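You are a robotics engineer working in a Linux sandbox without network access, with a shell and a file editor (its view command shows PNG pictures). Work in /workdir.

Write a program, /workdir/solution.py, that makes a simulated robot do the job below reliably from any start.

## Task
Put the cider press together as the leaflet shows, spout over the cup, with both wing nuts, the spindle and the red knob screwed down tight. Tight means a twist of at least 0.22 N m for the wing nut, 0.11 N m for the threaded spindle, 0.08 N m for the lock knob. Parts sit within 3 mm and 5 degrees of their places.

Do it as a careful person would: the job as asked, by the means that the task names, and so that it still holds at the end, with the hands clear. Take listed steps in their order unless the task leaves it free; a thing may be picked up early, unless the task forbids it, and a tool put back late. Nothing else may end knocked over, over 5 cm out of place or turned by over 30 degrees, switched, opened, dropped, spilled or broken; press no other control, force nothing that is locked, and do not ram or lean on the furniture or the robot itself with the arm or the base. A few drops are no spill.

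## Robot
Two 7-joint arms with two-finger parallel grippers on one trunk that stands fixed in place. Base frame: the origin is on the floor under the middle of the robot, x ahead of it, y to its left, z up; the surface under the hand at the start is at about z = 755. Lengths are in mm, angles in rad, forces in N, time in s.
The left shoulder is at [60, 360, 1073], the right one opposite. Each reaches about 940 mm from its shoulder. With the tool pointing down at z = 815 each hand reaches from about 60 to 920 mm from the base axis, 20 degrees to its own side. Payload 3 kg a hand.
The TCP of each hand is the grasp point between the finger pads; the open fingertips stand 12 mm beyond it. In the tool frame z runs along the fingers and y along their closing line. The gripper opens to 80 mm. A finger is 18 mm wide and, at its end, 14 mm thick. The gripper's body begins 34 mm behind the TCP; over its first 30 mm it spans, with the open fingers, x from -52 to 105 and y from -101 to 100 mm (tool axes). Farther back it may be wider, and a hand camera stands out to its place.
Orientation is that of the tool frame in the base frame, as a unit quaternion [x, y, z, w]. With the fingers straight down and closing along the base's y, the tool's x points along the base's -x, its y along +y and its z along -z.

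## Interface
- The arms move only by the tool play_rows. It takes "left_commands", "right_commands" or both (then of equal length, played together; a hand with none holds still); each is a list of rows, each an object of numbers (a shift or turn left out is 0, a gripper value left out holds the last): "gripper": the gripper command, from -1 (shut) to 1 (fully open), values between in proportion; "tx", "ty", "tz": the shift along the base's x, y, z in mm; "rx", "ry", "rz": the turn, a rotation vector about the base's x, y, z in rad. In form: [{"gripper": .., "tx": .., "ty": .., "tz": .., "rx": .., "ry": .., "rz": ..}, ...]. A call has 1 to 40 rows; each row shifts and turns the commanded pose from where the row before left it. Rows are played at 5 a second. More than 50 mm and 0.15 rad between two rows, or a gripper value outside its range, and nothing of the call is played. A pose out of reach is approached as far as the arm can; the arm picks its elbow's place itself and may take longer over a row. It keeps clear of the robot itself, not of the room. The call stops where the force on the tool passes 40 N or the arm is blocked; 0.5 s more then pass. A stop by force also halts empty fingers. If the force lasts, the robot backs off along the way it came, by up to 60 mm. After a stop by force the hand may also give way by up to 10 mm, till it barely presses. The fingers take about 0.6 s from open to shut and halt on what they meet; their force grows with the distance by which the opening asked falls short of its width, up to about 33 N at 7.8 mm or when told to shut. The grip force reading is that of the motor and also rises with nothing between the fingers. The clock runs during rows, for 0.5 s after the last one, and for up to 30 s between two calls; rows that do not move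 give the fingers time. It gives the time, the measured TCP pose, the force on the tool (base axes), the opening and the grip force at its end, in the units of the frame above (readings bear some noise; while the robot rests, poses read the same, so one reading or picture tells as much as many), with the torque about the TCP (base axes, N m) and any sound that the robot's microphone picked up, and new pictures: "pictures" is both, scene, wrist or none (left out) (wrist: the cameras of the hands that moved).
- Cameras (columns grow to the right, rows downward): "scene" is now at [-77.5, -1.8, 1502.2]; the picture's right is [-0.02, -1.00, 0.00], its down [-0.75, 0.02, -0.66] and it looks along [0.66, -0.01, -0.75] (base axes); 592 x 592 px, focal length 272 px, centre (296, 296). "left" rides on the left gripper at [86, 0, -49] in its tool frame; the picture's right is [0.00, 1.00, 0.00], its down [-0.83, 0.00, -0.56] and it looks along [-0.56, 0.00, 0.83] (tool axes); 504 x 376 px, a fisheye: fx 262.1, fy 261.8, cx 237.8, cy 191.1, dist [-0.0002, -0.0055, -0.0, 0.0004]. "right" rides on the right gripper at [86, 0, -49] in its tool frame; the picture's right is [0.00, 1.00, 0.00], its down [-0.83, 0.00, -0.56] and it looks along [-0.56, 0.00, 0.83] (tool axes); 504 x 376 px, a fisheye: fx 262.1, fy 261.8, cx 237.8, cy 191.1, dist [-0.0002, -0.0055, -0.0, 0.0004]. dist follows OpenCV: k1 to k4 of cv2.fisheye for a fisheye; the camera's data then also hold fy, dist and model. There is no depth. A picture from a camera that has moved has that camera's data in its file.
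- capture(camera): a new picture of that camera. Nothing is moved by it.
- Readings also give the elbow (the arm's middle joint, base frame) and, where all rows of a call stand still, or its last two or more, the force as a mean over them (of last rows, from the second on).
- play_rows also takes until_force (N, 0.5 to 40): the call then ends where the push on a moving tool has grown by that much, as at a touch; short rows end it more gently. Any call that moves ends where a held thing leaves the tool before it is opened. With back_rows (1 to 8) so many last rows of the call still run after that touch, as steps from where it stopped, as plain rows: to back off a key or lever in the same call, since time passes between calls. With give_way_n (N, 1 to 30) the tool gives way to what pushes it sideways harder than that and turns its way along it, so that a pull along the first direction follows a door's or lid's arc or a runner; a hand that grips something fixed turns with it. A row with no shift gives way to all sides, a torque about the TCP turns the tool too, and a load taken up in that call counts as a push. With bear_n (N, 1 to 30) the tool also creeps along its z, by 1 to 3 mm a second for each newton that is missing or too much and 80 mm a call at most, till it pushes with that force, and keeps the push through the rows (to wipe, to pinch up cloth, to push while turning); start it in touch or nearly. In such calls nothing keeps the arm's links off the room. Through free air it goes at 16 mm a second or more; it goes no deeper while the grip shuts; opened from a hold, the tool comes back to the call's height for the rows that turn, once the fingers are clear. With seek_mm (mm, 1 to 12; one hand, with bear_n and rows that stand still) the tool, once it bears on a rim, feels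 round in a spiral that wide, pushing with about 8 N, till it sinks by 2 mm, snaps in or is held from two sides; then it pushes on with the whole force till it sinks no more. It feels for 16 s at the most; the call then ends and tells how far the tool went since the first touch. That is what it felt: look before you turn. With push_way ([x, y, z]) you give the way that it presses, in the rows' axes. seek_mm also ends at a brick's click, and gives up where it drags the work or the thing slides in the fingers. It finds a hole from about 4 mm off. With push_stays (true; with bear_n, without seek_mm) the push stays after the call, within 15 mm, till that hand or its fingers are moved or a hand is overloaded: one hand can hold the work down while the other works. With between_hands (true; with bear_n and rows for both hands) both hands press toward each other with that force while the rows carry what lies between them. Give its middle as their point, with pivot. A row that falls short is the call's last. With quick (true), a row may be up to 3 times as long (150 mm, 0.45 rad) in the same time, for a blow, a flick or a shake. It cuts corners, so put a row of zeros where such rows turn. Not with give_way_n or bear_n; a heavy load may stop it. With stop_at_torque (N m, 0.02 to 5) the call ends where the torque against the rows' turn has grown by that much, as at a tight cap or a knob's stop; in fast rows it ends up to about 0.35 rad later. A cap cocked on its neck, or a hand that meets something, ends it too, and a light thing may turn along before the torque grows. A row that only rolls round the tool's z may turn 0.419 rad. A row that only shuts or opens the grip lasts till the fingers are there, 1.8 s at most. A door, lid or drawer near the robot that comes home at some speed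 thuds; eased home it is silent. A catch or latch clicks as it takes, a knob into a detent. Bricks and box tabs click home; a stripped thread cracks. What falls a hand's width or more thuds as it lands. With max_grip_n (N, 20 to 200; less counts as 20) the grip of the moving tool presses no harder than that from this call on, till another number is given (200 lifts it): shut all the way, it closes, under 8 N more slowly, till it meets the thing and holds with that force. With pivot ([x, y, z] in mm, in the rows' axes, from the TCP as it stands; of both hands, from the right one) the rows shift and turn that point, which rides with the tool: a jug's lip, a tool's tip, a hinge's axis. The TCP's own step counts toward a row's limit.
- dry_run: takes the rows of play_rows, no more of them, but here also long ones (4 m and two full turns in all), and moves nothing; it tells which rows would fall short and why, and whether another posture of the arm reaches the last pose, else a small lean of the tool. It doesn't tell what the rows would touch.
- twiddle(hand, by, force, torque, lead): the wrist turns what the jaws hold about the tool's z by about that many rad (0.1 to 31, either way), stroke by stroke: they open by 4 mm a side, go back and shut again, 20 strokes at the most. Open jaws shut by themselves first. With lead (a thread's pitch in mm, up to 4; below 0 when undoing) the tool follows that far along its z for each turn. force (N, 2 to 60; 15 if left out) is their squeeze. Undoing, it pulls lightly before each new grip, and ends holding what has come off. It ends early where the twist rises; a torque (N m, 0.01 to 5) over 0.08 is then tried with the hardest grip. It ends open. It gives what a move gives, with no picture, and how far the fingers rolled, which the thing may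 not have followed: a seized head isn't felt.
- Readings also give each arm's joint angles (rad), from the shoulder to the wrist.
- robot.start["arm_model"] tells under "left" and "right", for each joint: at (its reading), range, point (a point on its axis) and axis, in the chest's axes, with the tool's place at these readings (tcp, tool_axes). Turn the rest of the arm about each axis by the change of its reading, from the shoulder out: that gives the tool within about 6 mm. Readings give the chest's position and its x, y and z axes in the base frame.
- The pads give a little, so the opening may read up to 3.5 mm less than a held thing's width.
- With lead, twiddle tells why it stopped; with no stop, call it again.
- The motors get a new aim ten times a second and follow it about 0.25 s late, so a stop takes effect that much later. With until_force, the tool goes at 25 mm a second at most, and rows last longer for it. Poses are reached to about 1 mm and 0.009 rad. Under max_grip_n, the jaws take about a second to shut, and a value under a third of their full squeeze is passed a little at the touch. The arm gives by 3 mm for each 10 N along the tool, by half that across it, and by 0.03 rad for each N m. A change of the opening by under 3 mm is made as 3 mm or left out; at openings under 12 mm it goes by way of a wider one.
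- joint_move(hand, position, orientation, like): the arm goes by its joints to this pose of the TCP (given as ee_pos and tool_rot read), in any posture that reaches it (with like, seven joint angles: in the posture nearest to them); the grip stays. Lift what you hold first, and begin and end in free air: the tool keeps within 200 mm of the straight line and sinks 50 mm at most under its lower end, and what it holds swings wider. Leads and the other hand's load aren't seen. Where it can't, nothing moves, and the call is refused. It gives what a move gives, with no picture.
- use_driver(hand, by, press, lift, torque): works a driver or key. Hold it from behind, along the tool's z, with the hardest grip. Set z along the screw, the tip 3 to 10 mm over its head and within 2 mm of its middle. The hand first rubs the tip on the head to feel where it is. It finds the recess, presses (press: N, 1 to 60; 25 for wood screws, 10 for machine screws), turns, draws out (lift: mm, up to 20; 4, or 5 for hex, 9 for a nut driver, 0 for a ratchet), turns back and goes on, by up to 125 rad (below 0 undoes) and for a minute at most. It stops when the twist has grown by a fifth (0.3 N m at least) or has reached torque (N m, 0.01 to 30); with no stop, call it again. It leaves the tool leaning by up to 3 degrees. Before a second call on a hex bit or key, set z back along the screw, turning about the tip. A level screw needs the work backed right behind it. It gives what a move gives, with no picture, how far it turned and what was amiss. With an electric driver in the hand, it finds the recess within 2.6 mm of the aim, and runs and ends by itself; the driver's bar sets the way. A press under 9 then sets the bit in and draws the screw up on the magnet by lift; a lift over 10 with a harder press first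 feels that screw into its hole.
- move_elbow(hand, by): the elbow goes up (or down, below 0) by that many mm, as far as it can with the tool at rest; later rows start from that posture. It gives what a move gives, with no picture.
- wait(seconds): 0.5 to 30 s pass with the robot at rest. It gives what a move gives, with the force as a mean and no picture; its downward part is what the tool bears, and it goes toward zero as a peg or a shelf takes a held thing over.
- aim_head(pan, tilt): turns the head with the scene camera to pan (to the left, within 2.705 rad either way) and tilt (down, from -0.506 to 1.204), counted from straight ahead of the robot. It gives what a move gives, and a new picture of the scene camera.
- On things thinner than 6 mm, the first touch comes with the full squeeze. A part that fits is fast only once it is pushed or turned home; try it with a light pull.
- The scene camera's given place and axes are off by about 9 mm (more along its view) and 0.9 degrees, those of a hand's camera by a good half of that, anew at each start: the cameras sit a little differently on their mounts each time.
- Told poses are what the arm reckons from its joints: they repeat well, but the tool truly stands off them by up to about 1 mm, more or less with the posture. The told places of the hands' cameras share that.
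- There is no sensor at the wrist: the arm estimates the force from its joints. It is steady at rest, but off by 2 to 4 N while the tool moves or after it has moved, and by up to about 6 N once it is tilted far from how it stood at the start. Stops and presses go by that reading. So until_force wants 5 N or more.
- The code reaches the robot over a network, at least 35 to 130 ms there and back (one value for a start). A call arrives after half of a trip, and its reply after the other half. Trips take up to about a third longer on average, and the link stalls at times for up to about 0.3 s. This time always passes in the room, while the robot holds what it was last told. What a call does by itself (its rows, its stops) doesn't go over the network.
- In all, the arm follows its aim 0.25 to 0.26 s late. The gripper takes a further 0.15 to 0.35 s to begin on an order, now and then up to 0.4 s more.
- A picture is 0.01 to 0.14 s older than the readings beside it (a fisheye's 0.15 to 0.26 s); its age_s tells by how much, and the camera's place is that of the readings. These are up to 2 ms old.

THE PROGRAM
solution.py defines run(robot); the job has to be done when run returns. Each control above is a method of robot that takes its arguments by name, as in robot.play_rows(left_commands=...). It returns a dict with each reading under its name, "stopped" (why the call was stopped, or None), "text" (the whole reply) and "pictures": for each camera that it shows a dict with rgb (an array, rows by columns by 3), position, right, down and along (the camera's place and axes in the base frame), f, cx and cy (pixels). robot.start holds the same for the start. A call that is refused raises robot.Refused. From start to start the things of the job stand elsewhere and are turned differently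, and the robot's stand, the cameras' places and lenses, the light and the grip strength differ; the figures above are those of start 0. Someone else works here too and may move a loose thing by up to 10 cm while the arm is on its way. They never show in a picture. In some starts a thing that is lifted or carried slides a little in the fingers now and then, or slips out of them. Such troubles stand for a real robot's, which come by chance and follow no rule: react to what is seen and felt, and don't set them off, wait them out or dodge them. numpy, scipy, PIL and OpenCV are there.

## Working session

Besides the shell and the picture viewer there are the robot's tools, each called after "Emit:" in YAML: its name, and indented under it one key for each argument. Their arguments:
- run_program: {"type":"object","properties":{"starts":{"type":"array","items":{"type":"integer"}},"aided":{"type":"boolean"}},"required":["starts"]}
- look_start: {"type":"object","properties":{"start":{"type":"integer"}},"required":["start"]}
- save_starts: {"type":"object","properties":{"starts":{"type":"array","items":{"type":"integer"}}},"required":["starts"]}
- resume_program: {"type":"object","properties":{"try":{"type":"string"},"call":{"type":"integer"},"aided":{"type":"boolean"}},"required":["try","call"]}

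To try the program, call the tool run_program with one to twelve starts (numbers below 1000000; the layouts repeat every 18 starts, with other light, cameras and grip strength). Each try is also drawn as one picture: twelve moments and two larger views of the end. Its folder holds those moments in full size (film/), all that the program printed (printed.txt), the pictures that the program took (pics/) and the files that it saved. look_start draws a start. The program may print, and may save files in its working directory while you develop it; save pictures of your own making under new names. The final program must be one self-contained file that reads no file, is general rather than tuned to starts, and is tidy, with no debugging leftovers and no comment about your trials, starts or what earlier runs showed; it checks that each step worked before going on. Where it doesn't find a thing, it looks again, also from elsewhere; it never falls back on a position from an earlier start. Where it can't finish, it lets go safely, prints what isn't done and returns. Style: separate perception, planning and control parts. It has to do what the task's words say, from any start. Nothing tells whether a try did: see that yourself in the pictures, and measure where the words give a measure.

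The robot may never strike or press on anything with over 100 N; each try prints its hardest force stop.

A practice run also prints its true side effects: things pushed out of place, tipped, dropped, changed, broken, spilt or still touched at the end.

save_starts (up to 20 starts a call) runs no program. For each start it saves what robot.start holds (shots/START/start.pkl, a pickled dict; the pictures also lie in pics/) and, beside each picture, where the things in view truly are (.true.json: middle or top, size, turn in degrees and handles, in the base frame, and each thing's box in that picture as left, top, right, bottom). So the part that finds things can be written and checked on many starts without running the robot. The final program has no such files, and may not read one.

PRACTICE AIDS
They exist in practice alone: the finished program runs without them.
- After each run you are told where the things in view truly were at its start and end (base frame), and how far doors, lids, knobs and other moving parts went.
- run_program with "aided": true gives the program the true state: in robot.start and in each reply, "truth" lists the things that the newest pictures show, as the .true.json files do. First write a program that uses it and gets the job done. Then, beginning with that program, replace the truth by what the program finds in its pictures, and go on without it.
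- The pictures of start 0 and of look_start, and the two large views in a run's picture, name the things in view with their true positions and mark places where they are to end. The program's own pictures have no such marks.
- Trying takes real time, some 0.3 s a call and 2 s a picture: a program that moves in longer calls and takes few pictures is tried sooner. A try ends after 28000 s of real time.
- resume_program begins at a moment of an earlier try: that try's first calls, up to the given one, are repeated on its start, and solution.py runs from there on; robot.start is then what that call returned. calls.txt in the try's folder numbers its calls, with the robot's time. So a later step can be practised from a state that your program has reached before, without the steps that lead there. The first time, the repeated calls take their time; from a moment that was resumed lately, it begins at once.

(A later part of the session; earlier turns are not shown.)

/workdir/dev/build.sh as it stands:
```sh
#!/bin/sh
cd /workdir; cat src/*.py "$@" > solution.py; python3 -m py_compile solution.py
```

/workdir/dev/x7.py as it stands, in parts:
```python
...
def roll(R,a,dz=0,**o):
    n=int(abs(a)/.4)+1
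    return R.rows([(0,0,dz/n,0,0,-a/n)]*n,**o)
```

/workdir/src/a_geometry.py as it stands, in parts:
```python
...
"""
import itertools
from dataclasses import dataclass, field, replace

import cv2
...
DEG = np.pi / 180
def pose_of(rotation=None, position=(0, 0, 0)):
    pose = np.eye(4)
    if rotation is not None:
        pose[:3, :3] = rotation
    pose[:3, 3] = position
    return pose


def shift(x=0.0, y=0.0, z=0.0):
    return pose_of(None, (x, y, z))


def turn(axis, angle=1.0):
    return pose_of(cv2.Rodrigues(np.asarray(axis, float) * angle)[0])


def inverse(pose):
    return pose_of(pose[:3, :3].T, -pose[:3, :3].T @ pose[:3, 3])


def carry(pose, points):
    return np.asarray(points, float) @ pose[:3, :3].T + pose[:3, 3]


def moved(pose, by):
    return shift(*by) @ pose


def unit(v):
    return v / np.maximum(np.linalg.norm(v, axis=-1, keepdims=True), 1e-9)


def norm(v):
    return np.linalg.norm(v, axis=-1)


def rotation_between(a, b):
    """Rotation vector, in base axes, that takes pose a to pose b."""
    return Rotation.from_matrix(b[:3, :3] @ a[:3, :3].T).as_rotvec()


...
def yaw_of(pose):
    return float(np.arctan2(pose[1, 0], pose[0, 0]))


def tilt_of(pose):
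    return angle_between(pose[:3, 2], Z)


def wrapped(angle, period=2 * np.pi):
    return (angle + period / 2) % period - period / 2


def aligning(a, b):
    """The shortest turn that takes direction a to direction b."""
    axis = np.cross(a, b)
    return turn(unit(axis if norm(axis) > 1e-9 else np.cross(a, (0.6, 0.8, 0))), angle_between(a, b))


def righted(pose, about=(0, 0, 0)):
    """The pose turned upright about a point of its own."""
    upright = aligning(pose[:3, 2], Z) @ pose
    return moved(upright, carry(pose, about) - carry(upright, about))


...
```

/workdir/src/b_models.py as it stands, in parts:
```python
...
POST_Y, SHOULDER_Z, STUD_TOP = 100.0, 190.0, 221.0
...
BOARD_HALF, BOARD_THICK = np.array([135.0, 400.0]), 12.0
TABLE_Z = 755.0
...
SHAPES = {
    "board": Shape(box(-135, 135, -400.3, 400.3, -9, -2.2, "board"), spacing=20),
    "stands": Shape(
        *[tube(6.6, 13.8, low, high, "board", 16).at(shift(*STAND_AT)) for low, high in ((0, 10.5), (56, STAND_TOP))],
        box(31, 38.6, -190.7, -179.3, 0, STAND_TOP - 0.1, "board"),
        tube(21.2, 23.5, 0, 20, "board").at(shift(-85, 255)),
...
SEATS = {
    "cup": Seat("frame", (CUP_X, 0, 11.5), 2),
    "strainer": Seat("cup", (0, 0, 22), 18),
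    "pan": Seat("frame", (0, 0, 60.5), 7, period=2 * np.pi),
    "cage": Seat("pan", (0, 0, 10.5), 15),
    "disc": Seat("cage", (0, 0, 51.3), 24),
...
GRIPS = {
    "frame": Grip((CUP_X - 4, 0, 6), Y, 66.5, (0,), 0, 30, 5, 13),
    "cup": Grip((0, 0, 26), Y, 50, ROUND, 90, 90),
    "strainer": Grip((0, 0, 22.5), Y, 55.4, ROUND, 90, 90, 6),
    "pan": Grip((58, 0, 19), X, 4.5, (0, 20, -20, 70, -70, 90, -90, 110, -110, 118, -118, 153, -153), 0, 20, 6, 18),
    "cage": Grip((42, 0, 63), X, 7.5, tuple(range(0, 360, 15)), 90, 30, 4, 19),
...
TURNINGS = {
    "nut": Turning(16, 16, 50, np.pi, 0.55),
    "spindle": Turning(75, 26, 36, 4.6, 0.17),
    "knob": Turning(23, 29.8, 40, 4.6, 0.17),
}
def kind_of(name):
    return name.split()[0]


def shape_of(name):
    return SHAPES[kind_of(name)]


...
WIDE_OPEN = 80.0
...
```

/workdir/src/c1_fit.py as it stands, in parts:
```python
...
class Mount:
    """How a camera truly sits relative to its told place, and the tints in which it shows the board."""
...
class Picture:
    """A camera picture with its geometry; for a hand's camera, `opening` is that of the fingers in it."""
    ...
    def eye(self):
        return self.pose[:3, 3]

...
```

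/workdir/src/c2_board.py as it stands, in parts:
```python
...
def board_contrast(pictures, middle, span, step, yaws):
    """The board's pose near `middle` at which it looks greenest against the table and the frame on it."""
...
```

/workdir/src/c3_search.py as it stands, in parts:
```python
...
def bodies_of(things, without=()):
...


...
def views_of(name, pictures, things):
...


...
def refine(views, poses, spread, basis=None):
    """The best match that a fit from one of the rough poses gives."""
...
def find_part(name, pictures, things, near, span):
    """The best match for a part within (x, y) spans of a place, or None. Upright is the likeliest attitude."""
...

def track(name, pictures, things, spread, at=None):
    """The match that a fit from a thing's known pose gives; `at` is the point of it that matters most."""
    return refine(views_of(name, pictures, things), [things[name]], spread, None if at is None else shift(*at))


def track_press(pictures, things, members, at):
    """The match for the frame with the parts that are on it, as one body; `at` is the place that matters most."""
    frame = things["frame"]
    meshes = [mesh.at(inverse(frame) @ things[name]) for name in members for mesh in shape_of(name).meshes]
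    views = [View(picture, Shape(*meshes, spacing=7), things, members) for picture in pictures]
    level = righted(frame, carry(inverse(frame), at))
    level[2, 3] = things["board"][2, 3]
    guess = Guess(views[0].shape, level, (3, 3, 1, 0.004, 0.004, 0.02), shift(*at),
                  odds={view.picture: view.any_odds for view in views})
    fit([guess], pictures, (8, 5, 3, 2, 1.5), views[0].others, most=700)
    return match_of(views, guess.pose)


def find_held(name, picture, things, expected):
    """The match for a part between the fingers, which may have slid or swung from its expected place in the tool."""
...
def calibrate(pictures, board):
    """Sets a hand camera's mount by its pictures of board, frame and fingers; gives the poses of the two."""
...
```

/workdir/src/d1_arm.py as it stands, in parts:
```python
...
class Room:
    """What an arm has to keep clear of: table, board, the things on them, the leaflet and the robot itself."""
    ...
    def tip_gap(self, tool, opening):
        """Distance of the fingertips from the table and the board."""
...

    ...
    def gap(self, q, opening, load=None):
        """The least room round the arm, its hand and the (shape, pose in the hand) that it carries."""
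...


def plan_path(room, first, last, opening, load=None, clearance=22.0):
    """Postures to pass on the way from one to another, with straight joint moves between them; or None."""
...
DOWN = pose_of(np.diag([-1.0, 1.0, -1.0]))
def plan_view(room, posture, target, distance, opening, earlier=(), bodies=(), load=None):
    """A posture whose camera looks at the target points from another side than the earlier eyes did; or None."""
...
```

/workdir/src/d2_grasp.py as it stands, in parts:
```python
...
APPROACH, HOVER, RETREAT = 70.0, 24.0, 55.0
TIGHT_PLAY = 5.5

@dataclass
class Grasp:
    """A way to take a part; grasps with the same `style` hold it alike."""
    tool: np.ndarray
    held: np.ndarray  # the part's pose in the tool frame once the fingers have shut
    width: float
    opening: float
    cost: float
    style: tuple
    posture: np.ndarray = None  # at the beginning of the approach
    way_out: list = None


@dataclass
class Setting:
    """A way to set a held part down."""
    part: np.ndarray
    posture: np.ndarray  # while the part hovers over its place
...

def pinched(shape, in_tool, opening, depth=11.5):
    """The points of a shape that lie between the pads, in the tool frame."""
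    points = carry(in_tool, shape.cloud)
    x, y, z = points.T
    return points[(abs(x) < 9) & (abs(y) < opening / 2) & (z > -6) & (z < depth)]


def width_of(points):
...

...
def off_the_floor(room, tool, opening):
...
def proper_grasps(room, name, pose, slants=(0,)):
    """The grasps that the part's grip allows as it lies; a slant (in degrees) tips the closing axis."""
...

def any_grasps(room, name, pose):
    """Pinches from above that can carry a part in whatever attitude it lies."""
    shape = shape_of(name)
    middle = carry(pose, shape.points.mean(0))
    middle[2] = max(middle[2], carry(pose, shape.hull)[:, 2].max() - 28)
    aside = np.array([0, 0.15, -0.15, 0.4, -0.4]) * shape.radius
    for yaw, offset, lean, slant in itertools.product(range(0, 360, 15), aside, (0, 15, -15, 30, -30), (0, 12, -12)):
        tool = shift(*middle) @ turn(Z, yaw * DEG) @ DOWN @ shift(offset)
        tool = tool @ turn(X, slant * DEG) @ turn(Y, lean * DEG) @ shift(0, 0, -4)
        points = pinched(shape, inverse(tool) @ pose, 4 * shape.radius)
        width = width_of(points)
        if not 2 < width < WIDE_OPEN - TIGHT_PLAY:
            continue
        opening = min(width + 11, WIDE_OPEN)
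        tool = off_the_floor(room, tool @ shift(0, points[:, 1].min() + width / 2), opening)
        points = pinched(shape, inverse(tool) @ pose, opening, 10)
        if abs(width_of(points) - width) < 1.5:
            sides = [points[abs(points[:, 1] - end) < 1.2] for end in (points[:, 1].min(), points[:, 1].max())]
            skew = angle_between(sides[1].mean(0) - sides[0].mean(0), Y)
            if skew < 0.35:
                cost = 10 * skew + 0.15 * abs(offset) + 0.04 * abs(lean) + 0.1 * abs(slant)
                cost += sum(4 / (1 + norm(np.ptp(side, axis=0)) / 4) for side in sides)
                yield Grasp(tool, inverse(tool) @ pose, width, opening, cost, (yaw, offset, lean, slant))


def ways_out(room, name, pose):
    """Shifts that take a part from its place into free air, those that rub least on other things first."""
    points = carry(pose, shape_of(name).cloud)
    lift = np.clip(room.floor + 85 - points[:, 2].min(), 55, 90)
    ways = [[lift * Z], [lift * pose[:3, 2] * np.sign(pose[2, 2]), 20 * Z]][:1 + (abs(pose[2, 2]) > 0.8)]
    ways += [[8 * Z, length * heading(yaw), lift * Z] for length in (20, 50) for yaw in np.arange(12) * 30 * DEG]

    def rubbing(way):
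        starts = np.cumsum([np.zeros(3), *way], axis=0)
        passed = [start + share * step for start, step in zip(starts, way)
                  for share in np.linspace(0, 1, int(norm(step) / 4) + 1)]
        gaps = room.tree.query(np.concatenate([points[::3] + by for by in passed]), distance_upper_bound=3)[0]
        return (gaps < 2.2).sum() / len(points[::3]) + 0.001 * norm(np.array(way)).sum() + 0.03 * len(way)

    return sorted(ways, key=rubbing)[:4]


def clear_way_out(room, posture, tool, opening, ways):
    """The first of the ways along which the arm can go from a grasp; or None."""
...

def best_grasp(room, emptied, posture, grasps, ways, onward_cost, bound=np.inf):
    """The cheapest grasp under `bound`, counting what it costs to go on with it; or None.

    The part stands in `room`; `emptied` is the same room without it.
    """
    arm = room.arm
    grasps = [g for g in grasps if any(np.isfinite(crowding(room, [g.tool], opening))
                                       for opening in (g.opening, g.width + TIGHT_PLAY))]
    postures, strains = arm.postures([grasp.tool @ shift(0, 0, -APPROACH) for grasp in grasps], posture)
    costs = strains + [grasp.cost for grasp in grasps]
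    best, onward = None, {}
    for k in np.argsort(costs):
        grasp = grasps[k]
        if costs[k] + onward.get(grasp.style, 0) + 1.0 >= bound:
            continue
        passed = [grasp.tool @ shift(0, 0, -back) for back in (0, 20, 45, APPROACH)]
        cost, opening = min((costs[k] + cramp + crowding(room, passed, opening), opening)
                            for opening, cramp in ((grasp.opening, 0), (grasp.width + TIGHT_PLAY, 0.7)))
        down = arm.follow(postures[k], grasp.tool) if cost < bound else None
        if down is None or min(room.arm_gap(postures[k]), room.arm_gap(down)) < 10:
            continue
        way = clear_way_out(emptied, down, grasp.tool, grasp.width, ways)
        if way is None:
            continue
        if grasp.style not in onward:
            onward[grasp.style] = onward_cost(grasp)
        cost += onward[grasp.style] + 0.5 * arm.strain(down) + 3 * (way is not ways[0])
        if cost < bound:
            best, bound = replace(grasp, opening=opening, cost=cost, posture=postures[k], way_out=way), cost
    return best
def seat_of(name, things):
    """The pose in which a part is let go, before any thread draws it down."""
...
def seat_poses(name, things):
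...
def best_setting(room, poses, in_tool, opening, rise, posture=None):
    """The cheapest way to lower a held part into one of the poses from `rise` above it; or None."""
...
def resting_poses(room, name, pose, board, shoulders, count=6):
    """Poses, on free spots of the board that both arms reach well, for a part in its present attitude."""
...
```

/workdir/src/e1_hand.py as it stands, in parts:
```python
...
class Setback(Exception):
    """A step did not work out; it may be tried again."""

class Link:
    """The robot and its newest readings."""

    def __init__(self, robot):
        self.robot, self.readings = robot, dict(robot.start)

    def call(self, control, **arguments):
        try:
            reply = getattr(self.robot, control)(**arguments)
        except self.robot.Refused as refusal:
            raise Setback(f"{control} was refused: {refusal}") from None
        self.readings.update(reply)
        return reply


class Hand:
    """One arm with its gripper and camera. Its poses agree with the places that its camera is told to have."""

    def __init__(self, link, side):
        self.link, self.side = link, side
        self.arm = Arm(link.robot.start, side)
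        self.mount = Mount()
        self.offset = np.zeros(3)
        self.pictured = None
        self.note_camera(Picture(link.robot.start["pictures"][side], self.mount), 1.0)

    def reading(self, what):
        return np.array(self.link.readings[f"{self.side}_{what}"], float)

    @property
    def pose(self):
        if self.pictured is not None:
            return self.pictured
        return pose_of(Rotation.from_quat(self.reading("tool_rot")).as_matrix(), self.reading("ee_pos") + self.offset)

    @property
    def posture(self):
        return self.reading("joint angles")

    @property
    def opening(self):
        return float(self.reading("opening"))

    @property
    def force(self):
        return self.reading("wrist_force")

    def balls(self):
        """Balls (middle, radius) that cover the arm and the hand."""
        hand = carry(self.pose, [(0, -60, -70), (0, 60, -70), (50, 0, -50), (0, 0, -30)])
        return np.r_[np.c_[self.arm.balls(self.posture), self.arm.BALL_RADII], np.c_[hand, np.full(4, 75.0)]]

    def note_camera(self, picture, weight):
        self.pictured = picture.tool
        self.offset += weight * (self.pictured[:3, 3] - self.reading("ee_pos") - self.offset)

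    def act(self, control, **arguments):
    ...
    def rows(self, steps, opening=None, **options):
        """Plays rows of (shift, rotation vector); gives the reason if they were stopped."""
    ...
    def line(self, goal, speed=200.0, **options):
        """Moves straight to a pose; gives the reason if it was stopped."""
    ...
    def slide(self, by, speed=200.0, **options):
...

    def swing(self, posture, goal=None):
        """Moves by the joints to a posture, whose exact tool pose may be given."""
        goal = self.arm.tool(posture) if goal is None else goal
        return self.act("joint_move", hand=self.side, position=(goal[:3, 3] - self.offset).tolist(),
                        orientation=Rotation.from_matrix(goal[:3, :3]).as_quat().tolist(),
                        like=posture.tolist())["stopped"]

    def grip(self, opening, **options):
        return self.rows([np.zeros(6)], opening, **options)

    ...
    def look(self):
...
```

```bash
cd /workdir && cat >> src/d2_grasp.py <<'E'


def seating_tool(tool, held, seat, period):
    """The tool pose that puts a held part on its seat, turning it as little as may be."""
    part = tool @ held
    yaw = yaw_of(inverse(seat) @ aligning(part[:3, 2], seat[:3, 2]) @ part)
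    return seat @ turn(Z, yaw - wrapped(yaw, period) if period else yaw) @ inverse(held)


@dataclass
class Stance:
    """One arm as it stands, with its room when a part is in it and when that is gone."""
    side: str
    posture: np.ndarray
    room: Room
    emptied: Room


def choose_grasp(name, things, stances):
    """The best stance and grasp for a part, and whether that will seat it or only shift it to a free spot."""
    pose, shoulders = things[name], [stance.room.arm.shoulder for stance in stances]
    ways = ways_out(stances[0].emptied, name, pose)
    seats = seat_poses(name, things), SEATS[name].lead_in + HOVER
    spots = resting_poses(stances[0].emptied, name, pose, things["board"], shoulders), HOVER
    for grasps_of, places in ((proper_grasps, seats), (slanted_grasps, seats), (proper_grasps, spots),
                              (any_grasps, spots)):
        best = None
        for stance in stances:
            def onward_cost(grasp):
                setting = best_setting(stance.emptied, places[0], grasp.held, grasp.opening, places[1])
                return setting.cost if setting else np.inf

            grasp = best_grasp(stance, grasps_of(stance.room, name, pose), ways, onward_cost,
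                               best[1].cost if best else np.inf)
            best = (stance, grasp, places is seats) if grasp else best
        if best:
            return best
    return None


STROKE_END = 1.3  # the last joint's reading at which a screwing stroke ends


def turning_posture(arm, name, pose, margin=0.0):
    """The posture over a part that is to be screwed, at the end of a stroke, and its cost; `margin` adds reach."""
    place = carry(pose, (0, 0, TURNINGS[kind_of(name)].height + HOVER))
    place += margin * unit((place - arm.shoulder) * (1, 1, 0))
    postures, costs = arm.postures([shift(*place) @ turn(Z, yaw) @ DOWN for yaw in np.arange(4) * 90 * DEG])
    return np.r_[postures[costs.argmin(), :6], STROKE_END], costs.min()


def pull_needed(arms, things):
    """The shift of the frame that lets an arm screw over its middle with the hand upright."""
    frame = things["frame"]
    arm = min(arms, key=lambda arm: norm(arm.shoulder - frame[:3, 3]))
    knob = frame @ shift(0, 0, SHOULDER_Z + SEATS["knob"].place[2] + SEATS["knob"].travel)
    if np.isfinite(turning_posture(arm, "knob", knob, 4)[1]):
        return np.zeros(3)
    toward = unit((arm.shoulder - frame[:3, 3]) * (1, 1, 0))
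    enough = (by for by in range(10, 46, 5) if np.isfinite(turning_posture(arm, "knob", knob, 20 - by)[1]))
    return next(enough, 46) * toward
E
python3 - <<'E'
p='/workdir/src/d2_grasp.py'; s=open(p).read()
# Stance goes before best_grasp
a=s.index('@dataclass\nclass Stance'); b=s.index('def choose_grasp')
st=s[a:b]; s=s[:a]+s[b:]
s=s.replace('def pinched(',st+'def pinched(')
s=s.replace('''def best_grasp(room, emptied, posture, grasps, ways, onward_cost, bound=np.inf):
    """The cheapest grasp under `bound`, counting what it costs to go on with it; or None.

    The part stands in `room`; `emptied` is the same room without it.
    """
    arm = room.arm
''','''def best_grasp(stance, grasps, ways, onward_cost, bound=np.inf):
    """The cheapest grasp under `bound`, counting what it costs to go on with it; or None."""
    room, arm = stance.room, stance.room.arm
''')
s=s.replace("for grasp in grasps], posture)\n    costs = strains","for grasp in grasps], stance.posture)\n    costs = strains")
s=s.replace("clear_way_out(emptied, down","clear_way_out(stance.emptied, down")
s=s.replace('''def any_grasps(''','''def slanted_grasps(room, name, pose):
    return proper_grasps(room, name, pose, (10, -10, 18, -18))


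def any_grasps(''')
a=s.index('def any_grasps'); b=s.index('def ways_out')
s=s[:a]+'''def any_grasps(room, name, pose):
    """Pinches from above that can carry a part in whatever attitude it lies."""
    shape = shape_of(name)
    middle = carry(pose, shape.points.mean(0))
    middle[2] = max(middle[2], carry(pose, shape.hull)[:, 2].max() - 28)
    along = pose[:3, 2] if abs(pose[2, 2]) < 0.9 else pose[:3, 0]
    yaws = np.arctan2(along[1], along[0]) + np.arange(36) * 10 * DEG
    aside = np.array([0, 0.15, -0.15, 0.4, -0.4, 0.65, -0.65]) * shape.radius
    for yaw, offset, lean, slant in itertools.product(yaws, aside, (0, 15, -15, 30, -30, 45, -45), (0, 12, -12)):
        tool = shift(*middle) @ turn(Z, yaw) @ DOWN @ shift(offset)
        tool = tool @ turn(X, slant * DEG) @ turn(Y, lean * DEG) @ shift(0, 0, -4)
        points = pinched(shape, inverse(tool) @ pose, 4 * shape.radius)
        width = width_of(points)
        if not 2 < width < WIDE_OPEN - TIGHT_PLAY or not steady(points):
            continue
        opening = min(width + 11, WIDE_OPEN)
        tool = off_the_floor(room, tool @ shift(0, points[:, 1].min() + width / 2), opening)
        points = pinched(shape, inverse(tool) @ pose, opening, 10)
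        if abs(width_of(points) - width) < 1.5 and steady(points):
            cost = 0.15 * abs(offset) + 0.04 * abs(lean) + 0.15 * abs(slant) + 0.1 * width
            yield Grasp(tool, inverse(tool) @ pose, width, opening, cost, (yaw, offset, lean, slant))


def steady(points):
    """Whether pads that shut on these points rest on them: turning the points a little would not narrow the grip."""
    x, y, z = points.T
    turned = [np.ptp(y + 0.12 * way) for way in (x, -x)] + [np.ptp(y + 0.12 * way) + 0.9 for way in (z, -z)]
    return min(turned) > np.ptp(y) - 0.1


'''+s[b:]
open(p,'w').write(s)

p='/workdir/src/e1_hand.py'; s=open(p).read()
s=s.replace('''class Hand:
''','''@dataclass
class Load:
    """A part in a hand."""
    name: str
    held: np.ndarray
    width: float
    opening: float  # for letting it go
    for_seat: bool
    tries: int = 0

    @property
    def body(self):
        return shape_of(self.name), self.held


class Hand:
''')
s=s.replace('''        self.pictured = None
        self.note_camera(Picture''','''        self.pictured = self.load = None
        self.parking = self.arm.postures(shift(380, 520 * np.sign(self.arm.shoulder[1]), 1130) @ DOWN)[0][0]
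        self.note_camera(Picture''')
a=s.index('    def balls(self)'); b=s.index('    def note_camera')
s=s[:a]+'''    @property
    def twist(self):
        """The torque about the upright that resists a clockwise turn."""
        return float(self.reading("wrist_torque")[2])

    @property
    def parked(self):
        return norm(self.pose[:3, 3] - self.arm.tool(self.parking)[:3, 3]) < 20

    def balls(self, posture):
        """Balls (middle, radius) that cover the arm and the hand."""
        hand = carry(self.arm.tool(posture), [(0, -60, -70), (0, 60, -70), (50, 0, -50), (0, 0, -30)])
        return np.r_[np.c_[self.arm.balls(posture), self.arm.BALL_RADII], np.c_[hand, np.full(4, 75.0)]]

'''+s[b:]
a=s.index('    def swing(self'); b=s.index('    def grip(self')
s=s[:a]+'''    def roll(self, angle, sink=0.0, **options):
        """Turns the upright hand clockwise while it sinks a little."""
        count = int(abs(angle) / 0.4) + 1
        return self.rows([(0, 0, -sink / count, 0, 0, -angle / count)] * count, **options)

    def swing(self, posture, splits=2):
        """Moves by the joints to a posture; gives the reason if it was stopped."""
        goal = self.arm.tool(posture)
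        try:
            return self.act("joint_move", hand=self.side, position=(goal[:3, 3] - self.offset).tolist(),
                            orientation=Rotation.from_matrix(goal[:3, :3]).as_quat().tolist(),
                            like=posture.tolist())["stopped"]
        except Setback:
            if not splits:
                raise
        return self.swing((self.posture + posture) / 2, splits - 1) or self.swing(posture, splits - 1)

'''+s[b:]
s=s.replace('''class Link:''','''def ensure(condition, trouble):
    if not condition:
        raise Setback(trouble)


def unhindered(stopped):
    ensure(not stopped, f"a move was stopped: {stopped}")


class Link:''')
open(p,'w').write(s)
E
cat > src/e2_bench.py <<'E'


# ======================================================================================
# Control: moving about the bench, and looking for things
# ======================================================================================

class Bench:
    """Both hands, and what is known of the things before them."""

    def __init__(self, robot):
        self.link = Link(robot)
        self.hands = {side: Hand(self.link, side) for side in ("right", "left")}
        self.things = {}
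        self.press = ["frame"]  # and the parts that sit on it
        self.unseen = STUD_TOP + 2 * BOARD_THICK

    def other(self, hand):
        return next(other for other in self.hands.values() if other is not hand)

    def nearest_hands(self, place):
        return sorted(self.hands.values(), key=lambda hand: norm(hand.arm.shoulder - place) + 40 * hand.parked)

    def room(self, hand, without=None, unseen=0.0):
        """The hand's room while the other arm is parked."""
        other = self.other(hand)
        things = {name: pose for name, pose in self.things.items() if name != without}
        return Room(hand.arm, things, other.balls(other.parking), max(unseen, self.unseen))

    def stances(self, name):
        return [Stance(hand.side, hand.posture, self.room(hand), self.room(hand, name))
                for hand in self.nearest_hands(self.things[name][:3, 3])]

    def travel(self, hand, posture):
        other = self.other(hand)
        room = Room(hand.arm, self.things, other.balls(other.posture), self.unseen)
        path = plan_path(room, hand.posture, posture, hand.opening, hand.load and hand.load.body)
        ensure(path, f"the {hand.side} arm has no free path")
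        for waypoint in path:
            unhindered(hand.swing(waypoint))

    def park(self, hand):
        if not hand.parked:
            self.travel(hand, hand.parking)

    def go(self, hand, posture):
        self.park(self.other(hand))
        self.travel(hand, posture)

    def move_press(self, frame):
        change = frame @ inverse(self.things["frame"])
        for name in self.press:
            self.things[name] = change @ self.things[name]

    def middle(self, name):
        return carry(self.things[name], shape_of(name).middle)


class Scout:
    """Takes the cameras to where they can see, and keeps the bench's knowledge up to date."""

    SEARCH_ORDER = ("pan", "beam", "cage", "wheel", "cup", "disc", "strainer", "knob", "spindle", "nut 1", "nut 2")
    STATIONS = [(x, y, 0) for x in (-110, 110) for y in (-380, -190, 0, 190, 380)]

    def __init__(self, bench):
        self.bench, self.things = bench, bench.things

    def look_round(self, target, distance, count, hands=None, earlier=()):
        """Up to `count` pictures of the target points from different sides, by the nearest hand that can."""
        bench, pictures = self.bench, []
        for hand in hands or bench.nearest_hands(target.mean(0)):
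            room = bench.room(hand, unseen=75)
            while len(pictures) < count:
                eyes = [picture.eye for picture in (*earlier, *pictures)]
                posture = plan_view(room, hand.posture, target, distance, hand.opening, eyes, bodies_of(self.things))
                if posture is None:
                    break
                bench.go(hand, posture)
                pictures.append(hand.look())
        return pictures

    def find_board(self):
        link = self.bench.link
        for aim in (None, (0, 0.7), (0.45, 0.8), (-0.45, 0.8), (0, 1.05)):
            reply = link.call("aim_head", pan=aim[0], tilt=aim[1]) if aim else link.robot.start
            pictures = [Picture(reply["pictures"]["scene"], Mount())]
            board, contrast = board_contrast(pictures, (650, 0, TABLE_Z + BOARD_THICK), 450, 15,
                                             np.arange(-40, 41, 8) * DEG)
            if contrast > 0.2:
                return board_contrast(pictures, board[:3, 3], 20, 5, yaw_of(board) + np.arange(-5, 6) * DEG)[0]
        raise Setback("the board is not in sight")

    def survey(self):
        """Finds the board and the frame, sets the hands' cameras by them, and finds the loose parts."""
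        bench, things, seen = self.bench, self.things, []
        things["board"] = self.find_board()
        for hand in bench.hands.values():
            half, middle = (carry(things["board"], [(-20, y * np.sign(hand.arm.shoulder[1]), 0)]) for y in (200, 0))
            pictures = self.look_round(half, 370, 3, [hand])
            pictures += self.look_round(middle, 370, 1, [hand], pictures[-1:])
            ensure(len(pictures) > 1, "the board is out of reach")
            hand.mount.error = np.eye(4)
            board, frame = calibrate(pictures, things["board"])
            ensure(frame.sound, "the frame is not in sight")
            things.update(board=board, stands=board, frame=frame.pose)
            seen += pictures
        for name in self.SEARCH_ORDER:
            match = find_part(name, seen, things, things["board"][:3, 3], (240, 500))
            if match:
                things[name] = match.pose
        bench.unseen = 0.0

    def leads(self, name):
        """Places where a part may be: where it was last known, then what a search further afield turns up."""
        stations = carry(self.things["board"], self.STATIONS)
        if name in self.things:
            last = self.bench.middle(name)
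            yield last
            stations = [last, *sorted(stations, key=lambda station: norm(station - last))]
        for station in stations:
            pictures = self.look_round(station[None], 320, 2)
            match = pictures and find_part(name, pictures, self.things, station, (170, 170))
            if match:
                self.things[name] = match.pose
                yield self.bench.middle(name)

    def locate(self, name):
        """Measures a loose part, and the things next to it, from close by."""
        shape = shape_of(name)
        for place in self.leads(name):
            for _ in range(2):
                target = place + 0.4 * shape.radius * np.array([X, -X, Y, -Y, Z / 4])
                pictures = self.look_round(target, 150 + 1.1 * shape.radius, 2)
                match = pictures and find_part(name, pictures, self.things, place, (120, 120))
                if not match:
                    break
                self.things[name] = match.pose
                if norm(self.bench.middle(name) - place) < 40:
                    self.renew_neighbours(name, pictures)
                    return
                place = self.bench.middle(name)
        raise Setback(f"the {name} is not to be found")

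    def renew_neighbours(self, name, pictures):
        bench, things = self.bench, self.things
        for other in self.SEARCH_ORDER:
            if other == name or other in bench.press or other not in things:
                continue
            if norm(bench.middle(other) - bench.middle(name)) < shape_of(name).radius + shape_of(other).radius + 45:
                match = track(other, pictures, things, (3, 3, 1, 0.05, 0.05, 0.1))
                if not match.sound and match.seen > 0.25:
                    match = find_part(other, pictures, things, bench.middle(other), (120, 120))
                if match and match.sound:
                    things[other] = match.pose

    def measure_press(self, pictures, at):
        match = track_press(pictures, self.things, self.bench.press, at)
        ensure(match.edges > 0.25, "the press is not where it was")
        self.bench.move_press(match.pose)

    def measure_load(self, hand):
        """Looks at the part in a hand; gives the picture, in which that part hides what is behind it."""
        load, picture = hand.load, hand.look()
        ensure(still_held(hand), f"the {load.name} has slipped out")
        match = find_held(load.name, picture, self.things, load.held)
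        if match.edges > 0.2:
            load.held = inverse(picture.tool) @ match.pose
        picture.blockers.append((shape_of(load.name), picture.tool @ load.held))
        return picture

    def misfit(self, name, pictures, depth):
        """Measures a part that has been put on the press; gives how far it is off its seat in mm and in rad."""
        bench, things, seat = self.bench, self.things, SEATS[name]
        self.measure_press(pictures, bench.middle(name))
        match = track(name, pictures, things, (2, 2, 1, 0.05, 0.05, 0.2))
        if not match.sound:
            return np.inf, np.inf
        things[name] = match.pose
        off = inverse(seat_of(name, things) @ shift(0, 0, -depth)) @ match.pose
        middle = shape_of(name).middle
        askew = abs(wrapped(yaw_of(off), seat.period)) if seat.period else 0
        return norm(carry(off, middle * Z) - middle * Z), max(tilt_of(off), askew)

    def is_seated(self, name, hand, depth=0.0):
        """Whether a part sits in its place, `depth` down its thread; in doubt it is also seen from elsewhere."""
        expected, pictures = inverse(self.things["frame"]) @ self.things[name], [hand.look()]
        for more in (0, 2):
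            self.things[name] = self.things["frame"] @ expected
            pictures += self.look_round(self.bench.middle(name)[None], 190, more, [hand], pictures)
            distance, angle = self.misfit(name, pictures, depth)
            if distance < (2.8 if more else 2.0) and angle < (6 if more else 4.5) * DEG:
                return True
        return False


def still_held(hand):
    return hand.opening > max(hand.load.width - 12, 0.45 * hand.load.width)
E
cat > src/e3_fitter.py <<'E'


# ======================================================================================
# Control: taking, seating and screwing the parts
# ======================================================================================

class Fitter:
    """The handwork. Each step checks its result and raises a Setback if that is not as it should be."""

    def __init__(self, bench, scout):
        self.bench, self.scout, self.things = bench, scout, bench.things

    def close_on(self, hand, name, grasp):
        """Goes to a part, follows it by sight, and shuts the fingers on it; gives its pose in the hand."""
        things = self.things
        aim = inverse(things[name]) @ grasp.tool
        hand.grip(grasp.opening)
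        self.bench.go(hand, grasp.posture)
        for back in (30, 0):
            match = track(name, [hand.look()], things, (3, 3, 0.5, 0.01, 0.01, 0.04))
            ensure(match.sound and norm(match.pose[:3, 3] - things[name][:3, 3]) < 8, f"the {name} has moved")
            things[name] = match.pose
            if back:
                unhindered(hand.line(things[name] @ aim @ shift(0, 0, -back), 120))
        goal = things[name] @ aim
        grazing = self.bench.room(hand).tip_gap(grasp.tool, grasp.opening) < 1.5
        touched = hand.line(moved(goal, -2.5 * grazing * Z), until_force=7)
        ensure(norm(hand.pose[:3, 3] - goal[:3, 3]) < 3.5, f"the fingers met something on the way to the {name}")
        if touched and grazing:
            hand.slide(0.7 * Z)
        unhindered(hand.grip(0))
        ensure(-4.5 < hand.opening - grasp.width < 4 and hand.opening > 1.5, f"the fingers missed the {name}")
        short = (inverse(hand.pose) @ goal)[:3, 3]
        return moved(grasp.held, short * (1, 0, 1))

    def fetch(self, name):
        bench = self.bench
        self.scout.locate(name)
        choice = choose_grasp(name, self.things, bench.stances(name))
        ensure(choice, f"the {name} cannot be grasped as it lies")
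        stance, grasp, for_seat = choice
        hand = bench.hands[stance.side]
        held = self.close_on(hand, name, grasp)
        hand.load = Load(name, held, hand.opening, grasp.opening, for_seat)
        del self.things[name]
        for step in grasp.way_out:
            unhindered(hand.slide(step, 100))
        self.scout.measure_load(hand)

    def let_go(self, hand):
        load, hand.load = hand.load, None
        self.things[load.name] = hand.pose @ load.held
        hand.grip(load.opening)
        unhindered(hand.slide(-RETREAT * hand.pose[:3, 2], 120))

    def lay_down(self, hand):
        """Puts the held part on a free spot of the board."""
        bench, load = self.bench, hand.load
        room, shoulders = bench.room(hand), [each.arm.shoulder for each in bench.hands.values()]
        spots = resting_poses(room, load.name, load.lay, self.things["board"], shoulders)
        setting = best_setting(room, spots, load.held, load.opening, HOVER, hand.posture)
        ensure(setting, f"there is nowhere to put the {load.name} down")
        bench.go(hand, setting.posture)
        ensure(still_held(hand), f"the {load.name} has slipped out")
        hand.line(moved(setting.part @ inverse(load.held), -10 * Z), until_force=6)
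        self.let_go(hand)

    def aim(self, hand):
        """Measures the held part and its seat in one picture; gives the tool pose that brings them together."""
        name, things = hand.load.name, self.things
        seat, picture = SEATS[name], self.scout.measure_load(hand)
        self.scout.measure_press([picture], seat_of(name, things)[:3, 3])
        if seat.host != "frame":
            match = track(seat.host, [picture], things, (0.7, 0.7, 0.05, 0.001, 0.001, 0.005))
            things[seat.host] = match.pose if match.sound else things[seat.host]
        return seating_tool(hand.pose, hand.load.held, seat_of(name, things), seat.period)

    def hover(self, hand):
        """Brings the held part right over its seat; gives the tool pose that seats it."""
        bench, load = self.bench, hand.load
        lead_in = SEATS[load.name].lead_in
        for _ in range(3):
            setting = best_setting(bench.room(hand), seat_poses(load.name, self.things), load.held, load.opening,
                                   lead_in + HOVER, hand.posture)
            load.for_seat = setting is not None
            ensure(setting, f"the {load.name} cannot be seated as it is held")
            bench.go(hand, setting.posture)
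            goal = self.aim(hand)
            if norm((goal - hand.pose)[:2, 3]) < 10 and norm(rotation_between(hand.pose, goal)) < 10 * DEG:
                break
        else:
            raise Setback(f"the {load.name} does not lie still in the hand")
        for height in (10, 6, 4):
            unhindered(hand.line(moved(goal, (lead_in + height) * Z), 60))
            goal = self.aim(hand)
            if norm((goal - hand.pose)[:2, 3]) < 0.5 and norm(rotation_between(hand.pose, goal)) < 1 * DEG:
                break
        else:
            unhindered(hand.line(moved(goal, (lead_in + 2.5) * Z), 60))
        return goal

    def insert(self, hand, goal):
        """Lowers the held part till it rests, feeling for the way in if it is held up."""
        name = hand.load.name

        def home():
            return hand.pose[2, 3] - goal[2, 3] < 2.5

        def lower():
            hand.slide((goal[2, 3] - 5 - hand.pose[2, 3]) * Z, until_force=6)

        lower()
        for _ in range(2):
            if not home() and still_held(hand):
                hand.rows([np.zeros(6)] * 2, bear_n=8, seek_mm=4, push_way=[0, 0, -1])
                if not home():
                    lower()
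        ensure(still_held(hand), f"the {name} has slipped out")
        ensure(home(), f"the {name} does not go in")

    def seat(self, hand):
        name = hand.load.name
        hand.load.tries += 1
        self.insert(hand, self.hover(hand))
        self.let_go(hand)
        self.things[name] = on_seat(name, self.things)
        ensure(self.scout.is_seated(name, hand), f"the {name} is not in its place")
        self.things[name] = on_seat(name, self.things, SEATS[name].pitch == 0)
        self.bench.press.append(name)

    def screw(self, name):
        bench, things, turning = self.bench, self.things, TURNINGS[kind_of(name)]
        plans = [(*turning_posture(hand.arm, name, things[name]), hand) for hand in bench.hands.values()]
        posture, cost, hand = min(plans, key=lambda plan: plan[1] + plan[2].parked)
        ensure(np.isfinite(cost), f"the {name} is out of reach for screwing")
        hand.grip(turning.opening)
        bench.go(hand, posture - 0.8 * np.eye(7)[6])
        for _ in range(2):
            self.scout.measure_press([hand.look()], things[name][:3, 3])
            over = things[name] @ shift(0, 0, turning.height + HOVER)
            unhindered(hand.line(aligning(hand.pose[:3, 2], -Z) @ hand.pose + (over - hand.pose) * (0, 0, 0, 1), 60))
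        unhindered(hand.roll(STROKE_END - hand.posture[6]))
        idle = hand.twist
        across = (yaw_of(things[name]) - yaw_of(hand.pose)) % np.pi
        unhindered(hand.roll(-(across if kind_of(name) == "nut" else turning.stroke)))
        ensure(not hand.slide(-HOVER * Z, until_force=8), f"the fingers met something on the way to the {name}")
        self.wind(hand, name, idle)
        hand.grip(turning.opening)
        things[name] = on_seat(name, things) @ shift(0, 0, -SEATS[name].travel)
        unhindered(hand.slide(45 * Z, 120))
        ensure(self.scout.is_seated(name, hand, SEATS[name].travel), f"the {name} is not all the way down")

    def wind(self, hand, name, idle):
        """Turns a part clockwise, stroke by stroke, till it is tight."""
        seat, turning, winged = SEATS[name], TURNINGS[kind_of(name)], kind_of(name) == "nut"
        twists, sunk, turned, slips = [idle], 0.0, 0.0, 0
        while turned < 2 * np.pi * (seat.travel / seat.pitch + 3):
            unhindered(hand.grip(0))
            ensure(hand.opening > turning.width - 5, f"the fingers missed the {name}")
            angle = STROKE_END - hand.posture[6]
            sink = min(seat.pitch * angle / (2 * np.pi), seat.travel - sunk)
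            stopped = hand.roll(angle, sink, stop_at_torque=0.6)
            sunk, turned, free = sunk + sink, turned + angle, np.median(twists)
            if winged and (stopped or hand.twist - free > 0.2) and self.draw_tight(hand, free + turning.twist):
                self.things[name] = shift(*self.things[name][:3, 3]) @ turn(Z, yaw_of(hand.pose) + 0.8)
                return
            slips = slips + 1 if hand.twist - free > turning.twist else 0
            if slips == 2:
                return
            twists += [] if slips else [hand.twist]
            hand.grip(turning.opening)
            unhindered(hand.roll(STROKE_END - turning.stroke - hand.posture[6]))
        raise Setback(f"the {name} does not draw tight")

    @staticmethod
    def draw_tight(hand, twist):
        """Turns on in small steps till the torque reading reaches a value; False if the wrist's range ends first."""
        while hand.twist < twist:
            if hand.posture[6] > STROKE_END + 0.55:
                return False
            unhindered(hand.roll(4 * DEG))
        return True

    def draw_frame(self):
        """Draws the frame nearer by its lip, if no arm could screw over its middle."""
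        bench, things = self.bench, self.things
        pull = pull_needed([hand.arm for hand in bench.hands.values()], things)
        if not pull.any():
            return
        for stance in bench.stances("frame"):
            grasp = best_grasp(stance, proper_grasps(stance.room, "frame", things["frame"]), [[pull]], lambda _: 0)
            if grasp:
                hand = bench.hands[stance.side]
                held = self.close_on(hand, "frame", grasp)
                stopped = hand.slide(pull, 25)
                things["frame"] = righted(hand.pose @ held, GRIPS["frame"].contact)
                hand.grip(grasp.opening)
                unhindered(hand.slide(-APPROACH * hand.pose[:3, 2], 120) or stopped)
                return self.scout.measure_press([hand.look()], things["frame"][:3, 3])
        raise Setback("the frame cannot be grasped")

    def recover(self):
        """Brings the hands into free air after a setback, and notes a part that has slipped out."""
        for hand in self.bench.hands.values():
            if hand.load and not still_held(hand):
                load, hand.load = hand.load, None
                self.things[load.name] = hand.pose @ load.held
                self.things[load.name][2, 3] = self.things["board"][2, 3] + 10
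            if hand.parked:
                continue
            if not hand.load:
                hand.grip(min(hand.opening + 14, WIDE_OPEN) if hand.reading("finger_force") > 8 else hand.opening)
            room = self.bench.room(hand)
            for _ in range(5):
                if room.gap(hand.posture, hand.opening, hand.load and hand.load.body) > 15:
                    break
                hand.slide(22 * (Z if hand.load else -hand.pose[:3, 2]), 100)
E
cat >> src/d2_grasp.py <<'E'


def on_seat(name, things, loose=False):
    """A part's pose squared to its seat; a `loose` one keeps its sideways offset."""
    seat, period = seat_of(name, things), SEATS[name].period
    off = inverse(seat) @ things[name]
    yaw = yaw_of(righted(off))
    aside = carry(off, shape_of(name).middle * Z) * (loose, loose, 0)
    return seat @ shift(*aside) @ turn(Z, yaw - wrapped(yaw, period) if period else yaw)
E
cat > src/f_job.py <<'E'


# ======================================================================================
# The job
# ======================================================================================

def persist(fitter, step, tries):
    """Calls a step till it returns True, recovering from a number of setbacks; gives whether it did."""
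    for _ in range(tries):
        try:
            if any(step() for _ in range(8)):
                return True
        except Setback as setback:
            print(f"Setback: {setback}.")
            with suppress(Setback):
                fitter.recover()
    return False


def advance(fitter, name):
    """Does what comes next for a part; gives whether the part is done with."""
    bench = fitter.bench
    hand = next((hand for hand in bench.hands.values() if hand.load), None)
    if name in bench.press:
        if SEATS[name].pitch:
            fitter.screw(name)
        return True
    if hand is None:
        fitter.fetch(name)
    elif hand.load.for_seat and hand.load.tries < 3:
        fitter.seat(hand)
    else:
        fitter.lay_down(hand)
    return False


def run(robot):
    bench = Bench(robot)
    scout = Scout(bench)
    fitter = Fitter(bench, scout)
    undone = list(SEATS)
    if persist(fitter, lambda: scout.survey() or True, 3):
        persist(fitter, lambda: fitter.draw_frame() or True, 3)
        while undone and persist(fitter, lambda: advance(fitter, undone[0]), 8):
            undone.pop(0)
        for hand in bench.hands.values():
            if hand.load:
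                persist(fitter, lambda: fitter.lay_down(hand) or True, 2)
            persist(fitter, lambda: bench.park(hand) or True, 2)
    print(f"Not done: {', '.join(undone)}." if undone else "The press is put together.")
E
python3 - <<'E'
p='/workdir/src/a_geometry.py'; s=open(p).read()
s=s.replace("import itertools\n","import itertools\nfrom contextlib import suppress\n"); open(p,'w').write(s)
p='/workdir/src/e1_hand.py'; s=open(p).read()
s=s.replace("    for_seat: bool\n","    for_seat: bool\n    lay: np.ndarray  # its pose before it was taken\n"); open(p,'w').write(s)
p='/workdir/src/e3_fitter.py'; s=open(p).read()
s=s.replace('''for_seat)
        del self.things[name]
''','''for_seat, self.things.pop(name))
''')
s=s.replace('''            over = things[name] @ shift(0, 0, turning.height + HOVER)
            unhindered(hand.line(aligning(hand.pose[:3, 2], -Z) @ hand.pose + (over - hand.pose) * (0, 0, 0, 1), 60))
''','''            over = carry(things[name], (0, 0, turning.height + HOVER))
            unhindered(hand.line(pose_of((aligning(hand.pose[:3, 2], -Z) @ hand.pose)[:3, :3], over), 60))
''')
open(p,'w').write(s)
E
cat /tmp/bash_jobs.1000/16957d3ce257/stdout
```

```text
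(no output)
```

```bash
cd /workdir && python3 - <<'E'
p='/workdir/src/c3_search.py'; s=open(p).read()
a=s.index('def track(name'); b=s.index('def track_press')
s=s[:a]+'''def track(name, pictures, things, spread, turns=(0,)):
    """The best match that fits from a thing's known pose give, with that turned about its axis by each of `turns`."""
    return refine(views_of(name, pictures, things), [things[name] @ turn(Z, angle) for angle in turns], spread)


'''+s[b:]
open(p,'w').write(s)
p='/workdir/src/e2_bench.py'; s=open(p).read()
s=s.replace('''        match = track(name, pictures, things, (2, 2, 1, 0.05, 0.05, 0.2))
''','''        turns = np.arange(6) * 30 * DEG if kind_of(name) == "nut" else (0,)
        match = track(name, pictures, things, (2, 2, 1, 0.05, 0.05, 0.2), turns)
''')
open(p,'w').write(s)
E
cat > dev/log.py <<'E'


# ---------------- dev logging
import pickle, time, traceback, copy
np.set_printoptions(precision=1,suppress=True,linewidth=200)
_L=open('log.txt','w'); _S=dict(n=0,pic=0,t=0.0,truth={},link=None,bench=None); _SEEN=[]
def _log(*a): print(f"{_S['t']:6.1f}",*a,file=_L,flush=True)
_call=Link.call
def _logged(self,control,**a):
    _S['n']+=1; _S['link']=self
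    try: r=_call(self,control,**a)
    except Setback as e: _log(f"  #{_S['n']} REFUSED {control} {e}"); _S['n']-=1; raise
    R=self.readings; _S['t']=R['time_s']
    if r.get('truth'): _S['truth']=r['truth']
    if control=='capture': return r
    if control!='wait':
        skip=('_ee_pos','_tool_rot','_wrist','_opening','_finger','_joint angles','_elbow','chest','head pan','time_s','joints allow')
        extra=[l for l in r['text'].split('\n') if l.strip() and not any(s in l.split(':')[0] for s in skip)]
        h=a.get('hand') or ('left' if 'left_commands' in a else 'right')
        o={k:v for k,v in a.items() if k in('until_force','seek_mm','stop_at_torque','bear_n','give_way_n')}
        rows=a.get(h+'_commands') or []; tot=np.array([sum(x.get(k,0) for x in rows) for k in('tx','ty','tz')]); rot=np.array([sum(x.get(k,0) for x in rows) for k in('rx','ry','rz')])/DEG
        _log(f"  #{_S['n']} {control[:4]} {h[0]}",*([tot] if tot.any() else []),*(['R',rot] if abs(rot).max()>.5 else []),*o,f"-> {np.array(R[h+'_ee_pos'])} F{np.array(R[h+'_wrist_force'])} Tz{R[h+'_wrist_torque'][2]} o{R[h+'_opening']} q7={R[h+'_joint angles'][6]:.2f}",*[e[:150] for e in extra])
    return r
Link.call=_logged
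_look=Hand.look
def _look2(self):
    p=_look(self); p.n=_S['pic']; _S['pic']+=1; d=self.link.readings['pictures'][self.side]
    pickle.dump(dict(pic=d,side=self.side,opening=p.opening,truth=_S['truth'],call=_S['n'],t=_S['t']),open(f'snap_{p.n:03d}.pkl','wb')); return p
Hand.look=_look2
_TN={'cup':'juice cup','beam':'cross beam','frame':'press frame'}
def _err(name,pose):
    k=kind_of(name); c=carry(pose,SHAPES[k].middle); ts=[t for t in _S['truth'] or [] if _TN.get(k,k) in t['name']]
    if not ts: return ''
    t=min(ts,key=lambda t:norm(t['centre']-c)); return f"err{c-t['centre']} tilt{t['tilt']}"
def _wrap(fn,label,parse):
    def w(*a,**k):
        t0=time.process_time(); name,pics,things=parse(a); before=dict(things); m=fn(*a,**k)
        _SEEN.append(dict(label=label,name=name,pics=[p.n for p in pics],pose=m and m.pose,things=before,mounts=[(p.mount.error,p.mount.white) for p in pics],t=_S['t'],args=[x for x in a if isinstance(x,(np.ndarray,tuple))],members=list(_S['bench'].press)))
        pickle.dump(_SEEN,open('seen.pkl','wb'))
        _log(f"[{len(_SEEN)-1}] {label} {name} p{[p.n for p in pics]}",'NONE' if m is None else f"{carry(m.pose,shape_of(name).middle)} y{yaw_of(m.pose)/DEG:.1f} t{tilt_of(m.pose)/DEG:.1f} c{m.colour:.1f} e{m.edges:.2f} s{m.seen:.1f} {_err(name,m.pose)}",f'{time.process_time()-t0:.1f}s')
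        return m
    return w
find_part=_wrap(find_part,'find',lambda a:a[:3]); track=_wrap(track,'track',lambda a:a[:3])
track_press=_wrap(track_press,'press',lambda a:('frame',a[0],a[1])); find_held=_wrap(find_held,'held',lambda a:(a[0],[a[1]],a[2]))
_cg=choose_grasp
def choose_grasp(name,things,stances):
    t0=time.process_time(); c=_cg(name,things,stances)
    _log('GRASP',name,c and f"{c[0].side} seat={c[2]} cost{c[1].cost:.1f} {np.round(c[1].style,1)} w{c[1].width:.1f} o{c[1].opening:.1f} out{np.round(c[1].way_out).tolist()}",f'{time.process_time()-t0:.1f}s')
    pickle.dump((name,dict(things),{s.side:s.posture for s in stances}),open(f"plan_{name.replace(' ','')}.pkl",'wb')); return c
def _step(cls,name):
    fn=getattr(cls,name)
    def w(self,*a,**k):
        arg=[x if isinstance(x,str) else (x.load.name if x.load else x.side) for x in a if isinstance(x,(str,Hand))]
        if name in('fetch','seat','screw','lay_down','draw_frame','recover'):
            b=self.bench; pickle.dump(dict(things=dict(b.things),press=list(b.press),hands={s:(h.mount.error,h.mount.white,h.offset,h.load and dict(h.load.__dict__)) for s,h in b.hands.items()}),open(f"state_{_S['n']:04d}.pkl",'wb'))
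        _log('==',name,*arg,f"(call {_S['n']})")
        try: r=fn(self,*a,**k)
        except Setback as e:
            if not hasattr(e,'told'): e.told=1; _log('SETBACK',e)
            raise
        if name in('misfit',): _log('   misfit %.1f mm %.1f deg'%(r[0],r[1]/DEG))
        if name=='aim': _log('   aim',(r-a[0].pose)[:3,3],rotation_between(a[0].pose,r)/DEG,'held',a[0].load.held[:3,3],a[0].load.held[:3,2]*100)
        return r
    setattr(cls,name,w)
for _n in('fetch','seat','screw','lay_down','draw_frame','recover','aim','insert','wind'): _step(Fitter,_n)
for _n in('survey','misfit'): _step(Scout,_n)
_binit=Bench.__init__
def _binit2(self,robot): _binit(self,robot); _S['bench']=self
Bench.__init__=_binit2
_run=run
def run(robot):
    t0=time.time()
    try: _run(robot)
    except Exception: print(traceback.format_exc()[-900:]); _log(traceback.format_exc())
    print('sim %.0f real %.0f cpu %.0f'%(_S['t'],time.time()-t0,time.process_time()))
E
sh dev/build.sh dev/log.py; cat /tmp/bash_jobs.1000/16957d3ce257/stdout
```

```text
(no output)
```

```bash
cat /tmp/bash_jobs.1000/16957d3ce257/stdout | cut -c1-330; cat /tmp/bash_jobs.1000/16957d3ce257/stderr
```

```text
10 [ 0.   0.  -0.7] 0.60|[-0.2 -0.4 -1. ] 0.59|strainer 1.8/0.81 4mm 1d|nut 0.5/0.37 2mm 34d 128s
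12 [-0.2  0.  -0.9] 0.60|[ 0.1 -0.4 -0.7] 0.51 118s
13 [ 0.1  0.4 -0.5] 0.50|[-0.4 -1.1  0. ] 0.52|spindle 1.6/0.33 4mm 6d 118s
14 [-0.6 -0.3 -1.1] 0.60|[-0.5  1.1  0.5] 0.48|spindle 1.6/0.31 1mm 2d 125s
15 [-0.2 -0.3 -0.8] 0.57|[-0.2 -1.3 -0.8] 0.53|spindle 1.6/0.44 2mm 4d 129s
16 [ 0.1  0.1 -0.7] 0.63|[ 1.  -0.2 -0.4] 0.55 121s
17 [-0.7  1.  -0.9] 0.56|[ 0.8 -0.9  0.1] 0.48|spindle 1.6/0.33 397mm 172d 117s
0 strainer(2) 1.9/0.69 [ 0.3 -0.6 -3.5] 0+0 6s
1 strainer(2) 1.9/0.79 [ 0.8 -1.5 -2.8] 0+0|spindle(2) 1.4/0.43 [-1.2 -0.   2.2] 83+4 6s
2 disc(2) 1.9/0.80 [ 0.4 -0.7 -2.3] 0+0|knob(2) 1.8/0.62 [-0.6 -0.1  1.8] 66-18|nut 2(2) 1.7/0.53 [ 0.1 -0.6 -0.5] 90+6 7s
4 spindle(2) 1.6/0.51 [ 2.3 -0.9  0.7] 83+0 6s
5 spindle(2) 1.3/0.37 [-0.4 -0.5  0.1] 94+1 6s
6 strainer(2) 1.9/0.79 [-0.9  1.  -2.7] 0+0 6s
7 spindle(2) 1.4/0.37 [0.3 0.5 1.1] 83+1|nut 1(2) 1.7/0.56 [-0.5  0.4  0.1] 90+6 6s
8 spindle(2) 1.7/0.44 [-0.1  3.6  0.8] 83+0 7s
10 strainer(2) 1.8/0.78 [ 0.3  0.5 -3. ] 0+0 6s
12 spindle(2) 1.7/0.38 [-0.4 -0.3  1.7] 83+1 7s
13 spindle(2) 1.6/0.38 [-1.7 -0.5  1.6] 83+0 7s
14 spindle NONE 7s
15 spindle(2) 1.6/0.40 [-1.4 -1.9 -0.1] 89+1|nut 2(2) 1.8/0.59 [-0.3 -1.3 -0.2] 90+4 6s
16  6s
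17 spindle(2) 1.7/0.44 [1.  0.8 1.5] 83+0 7s
```

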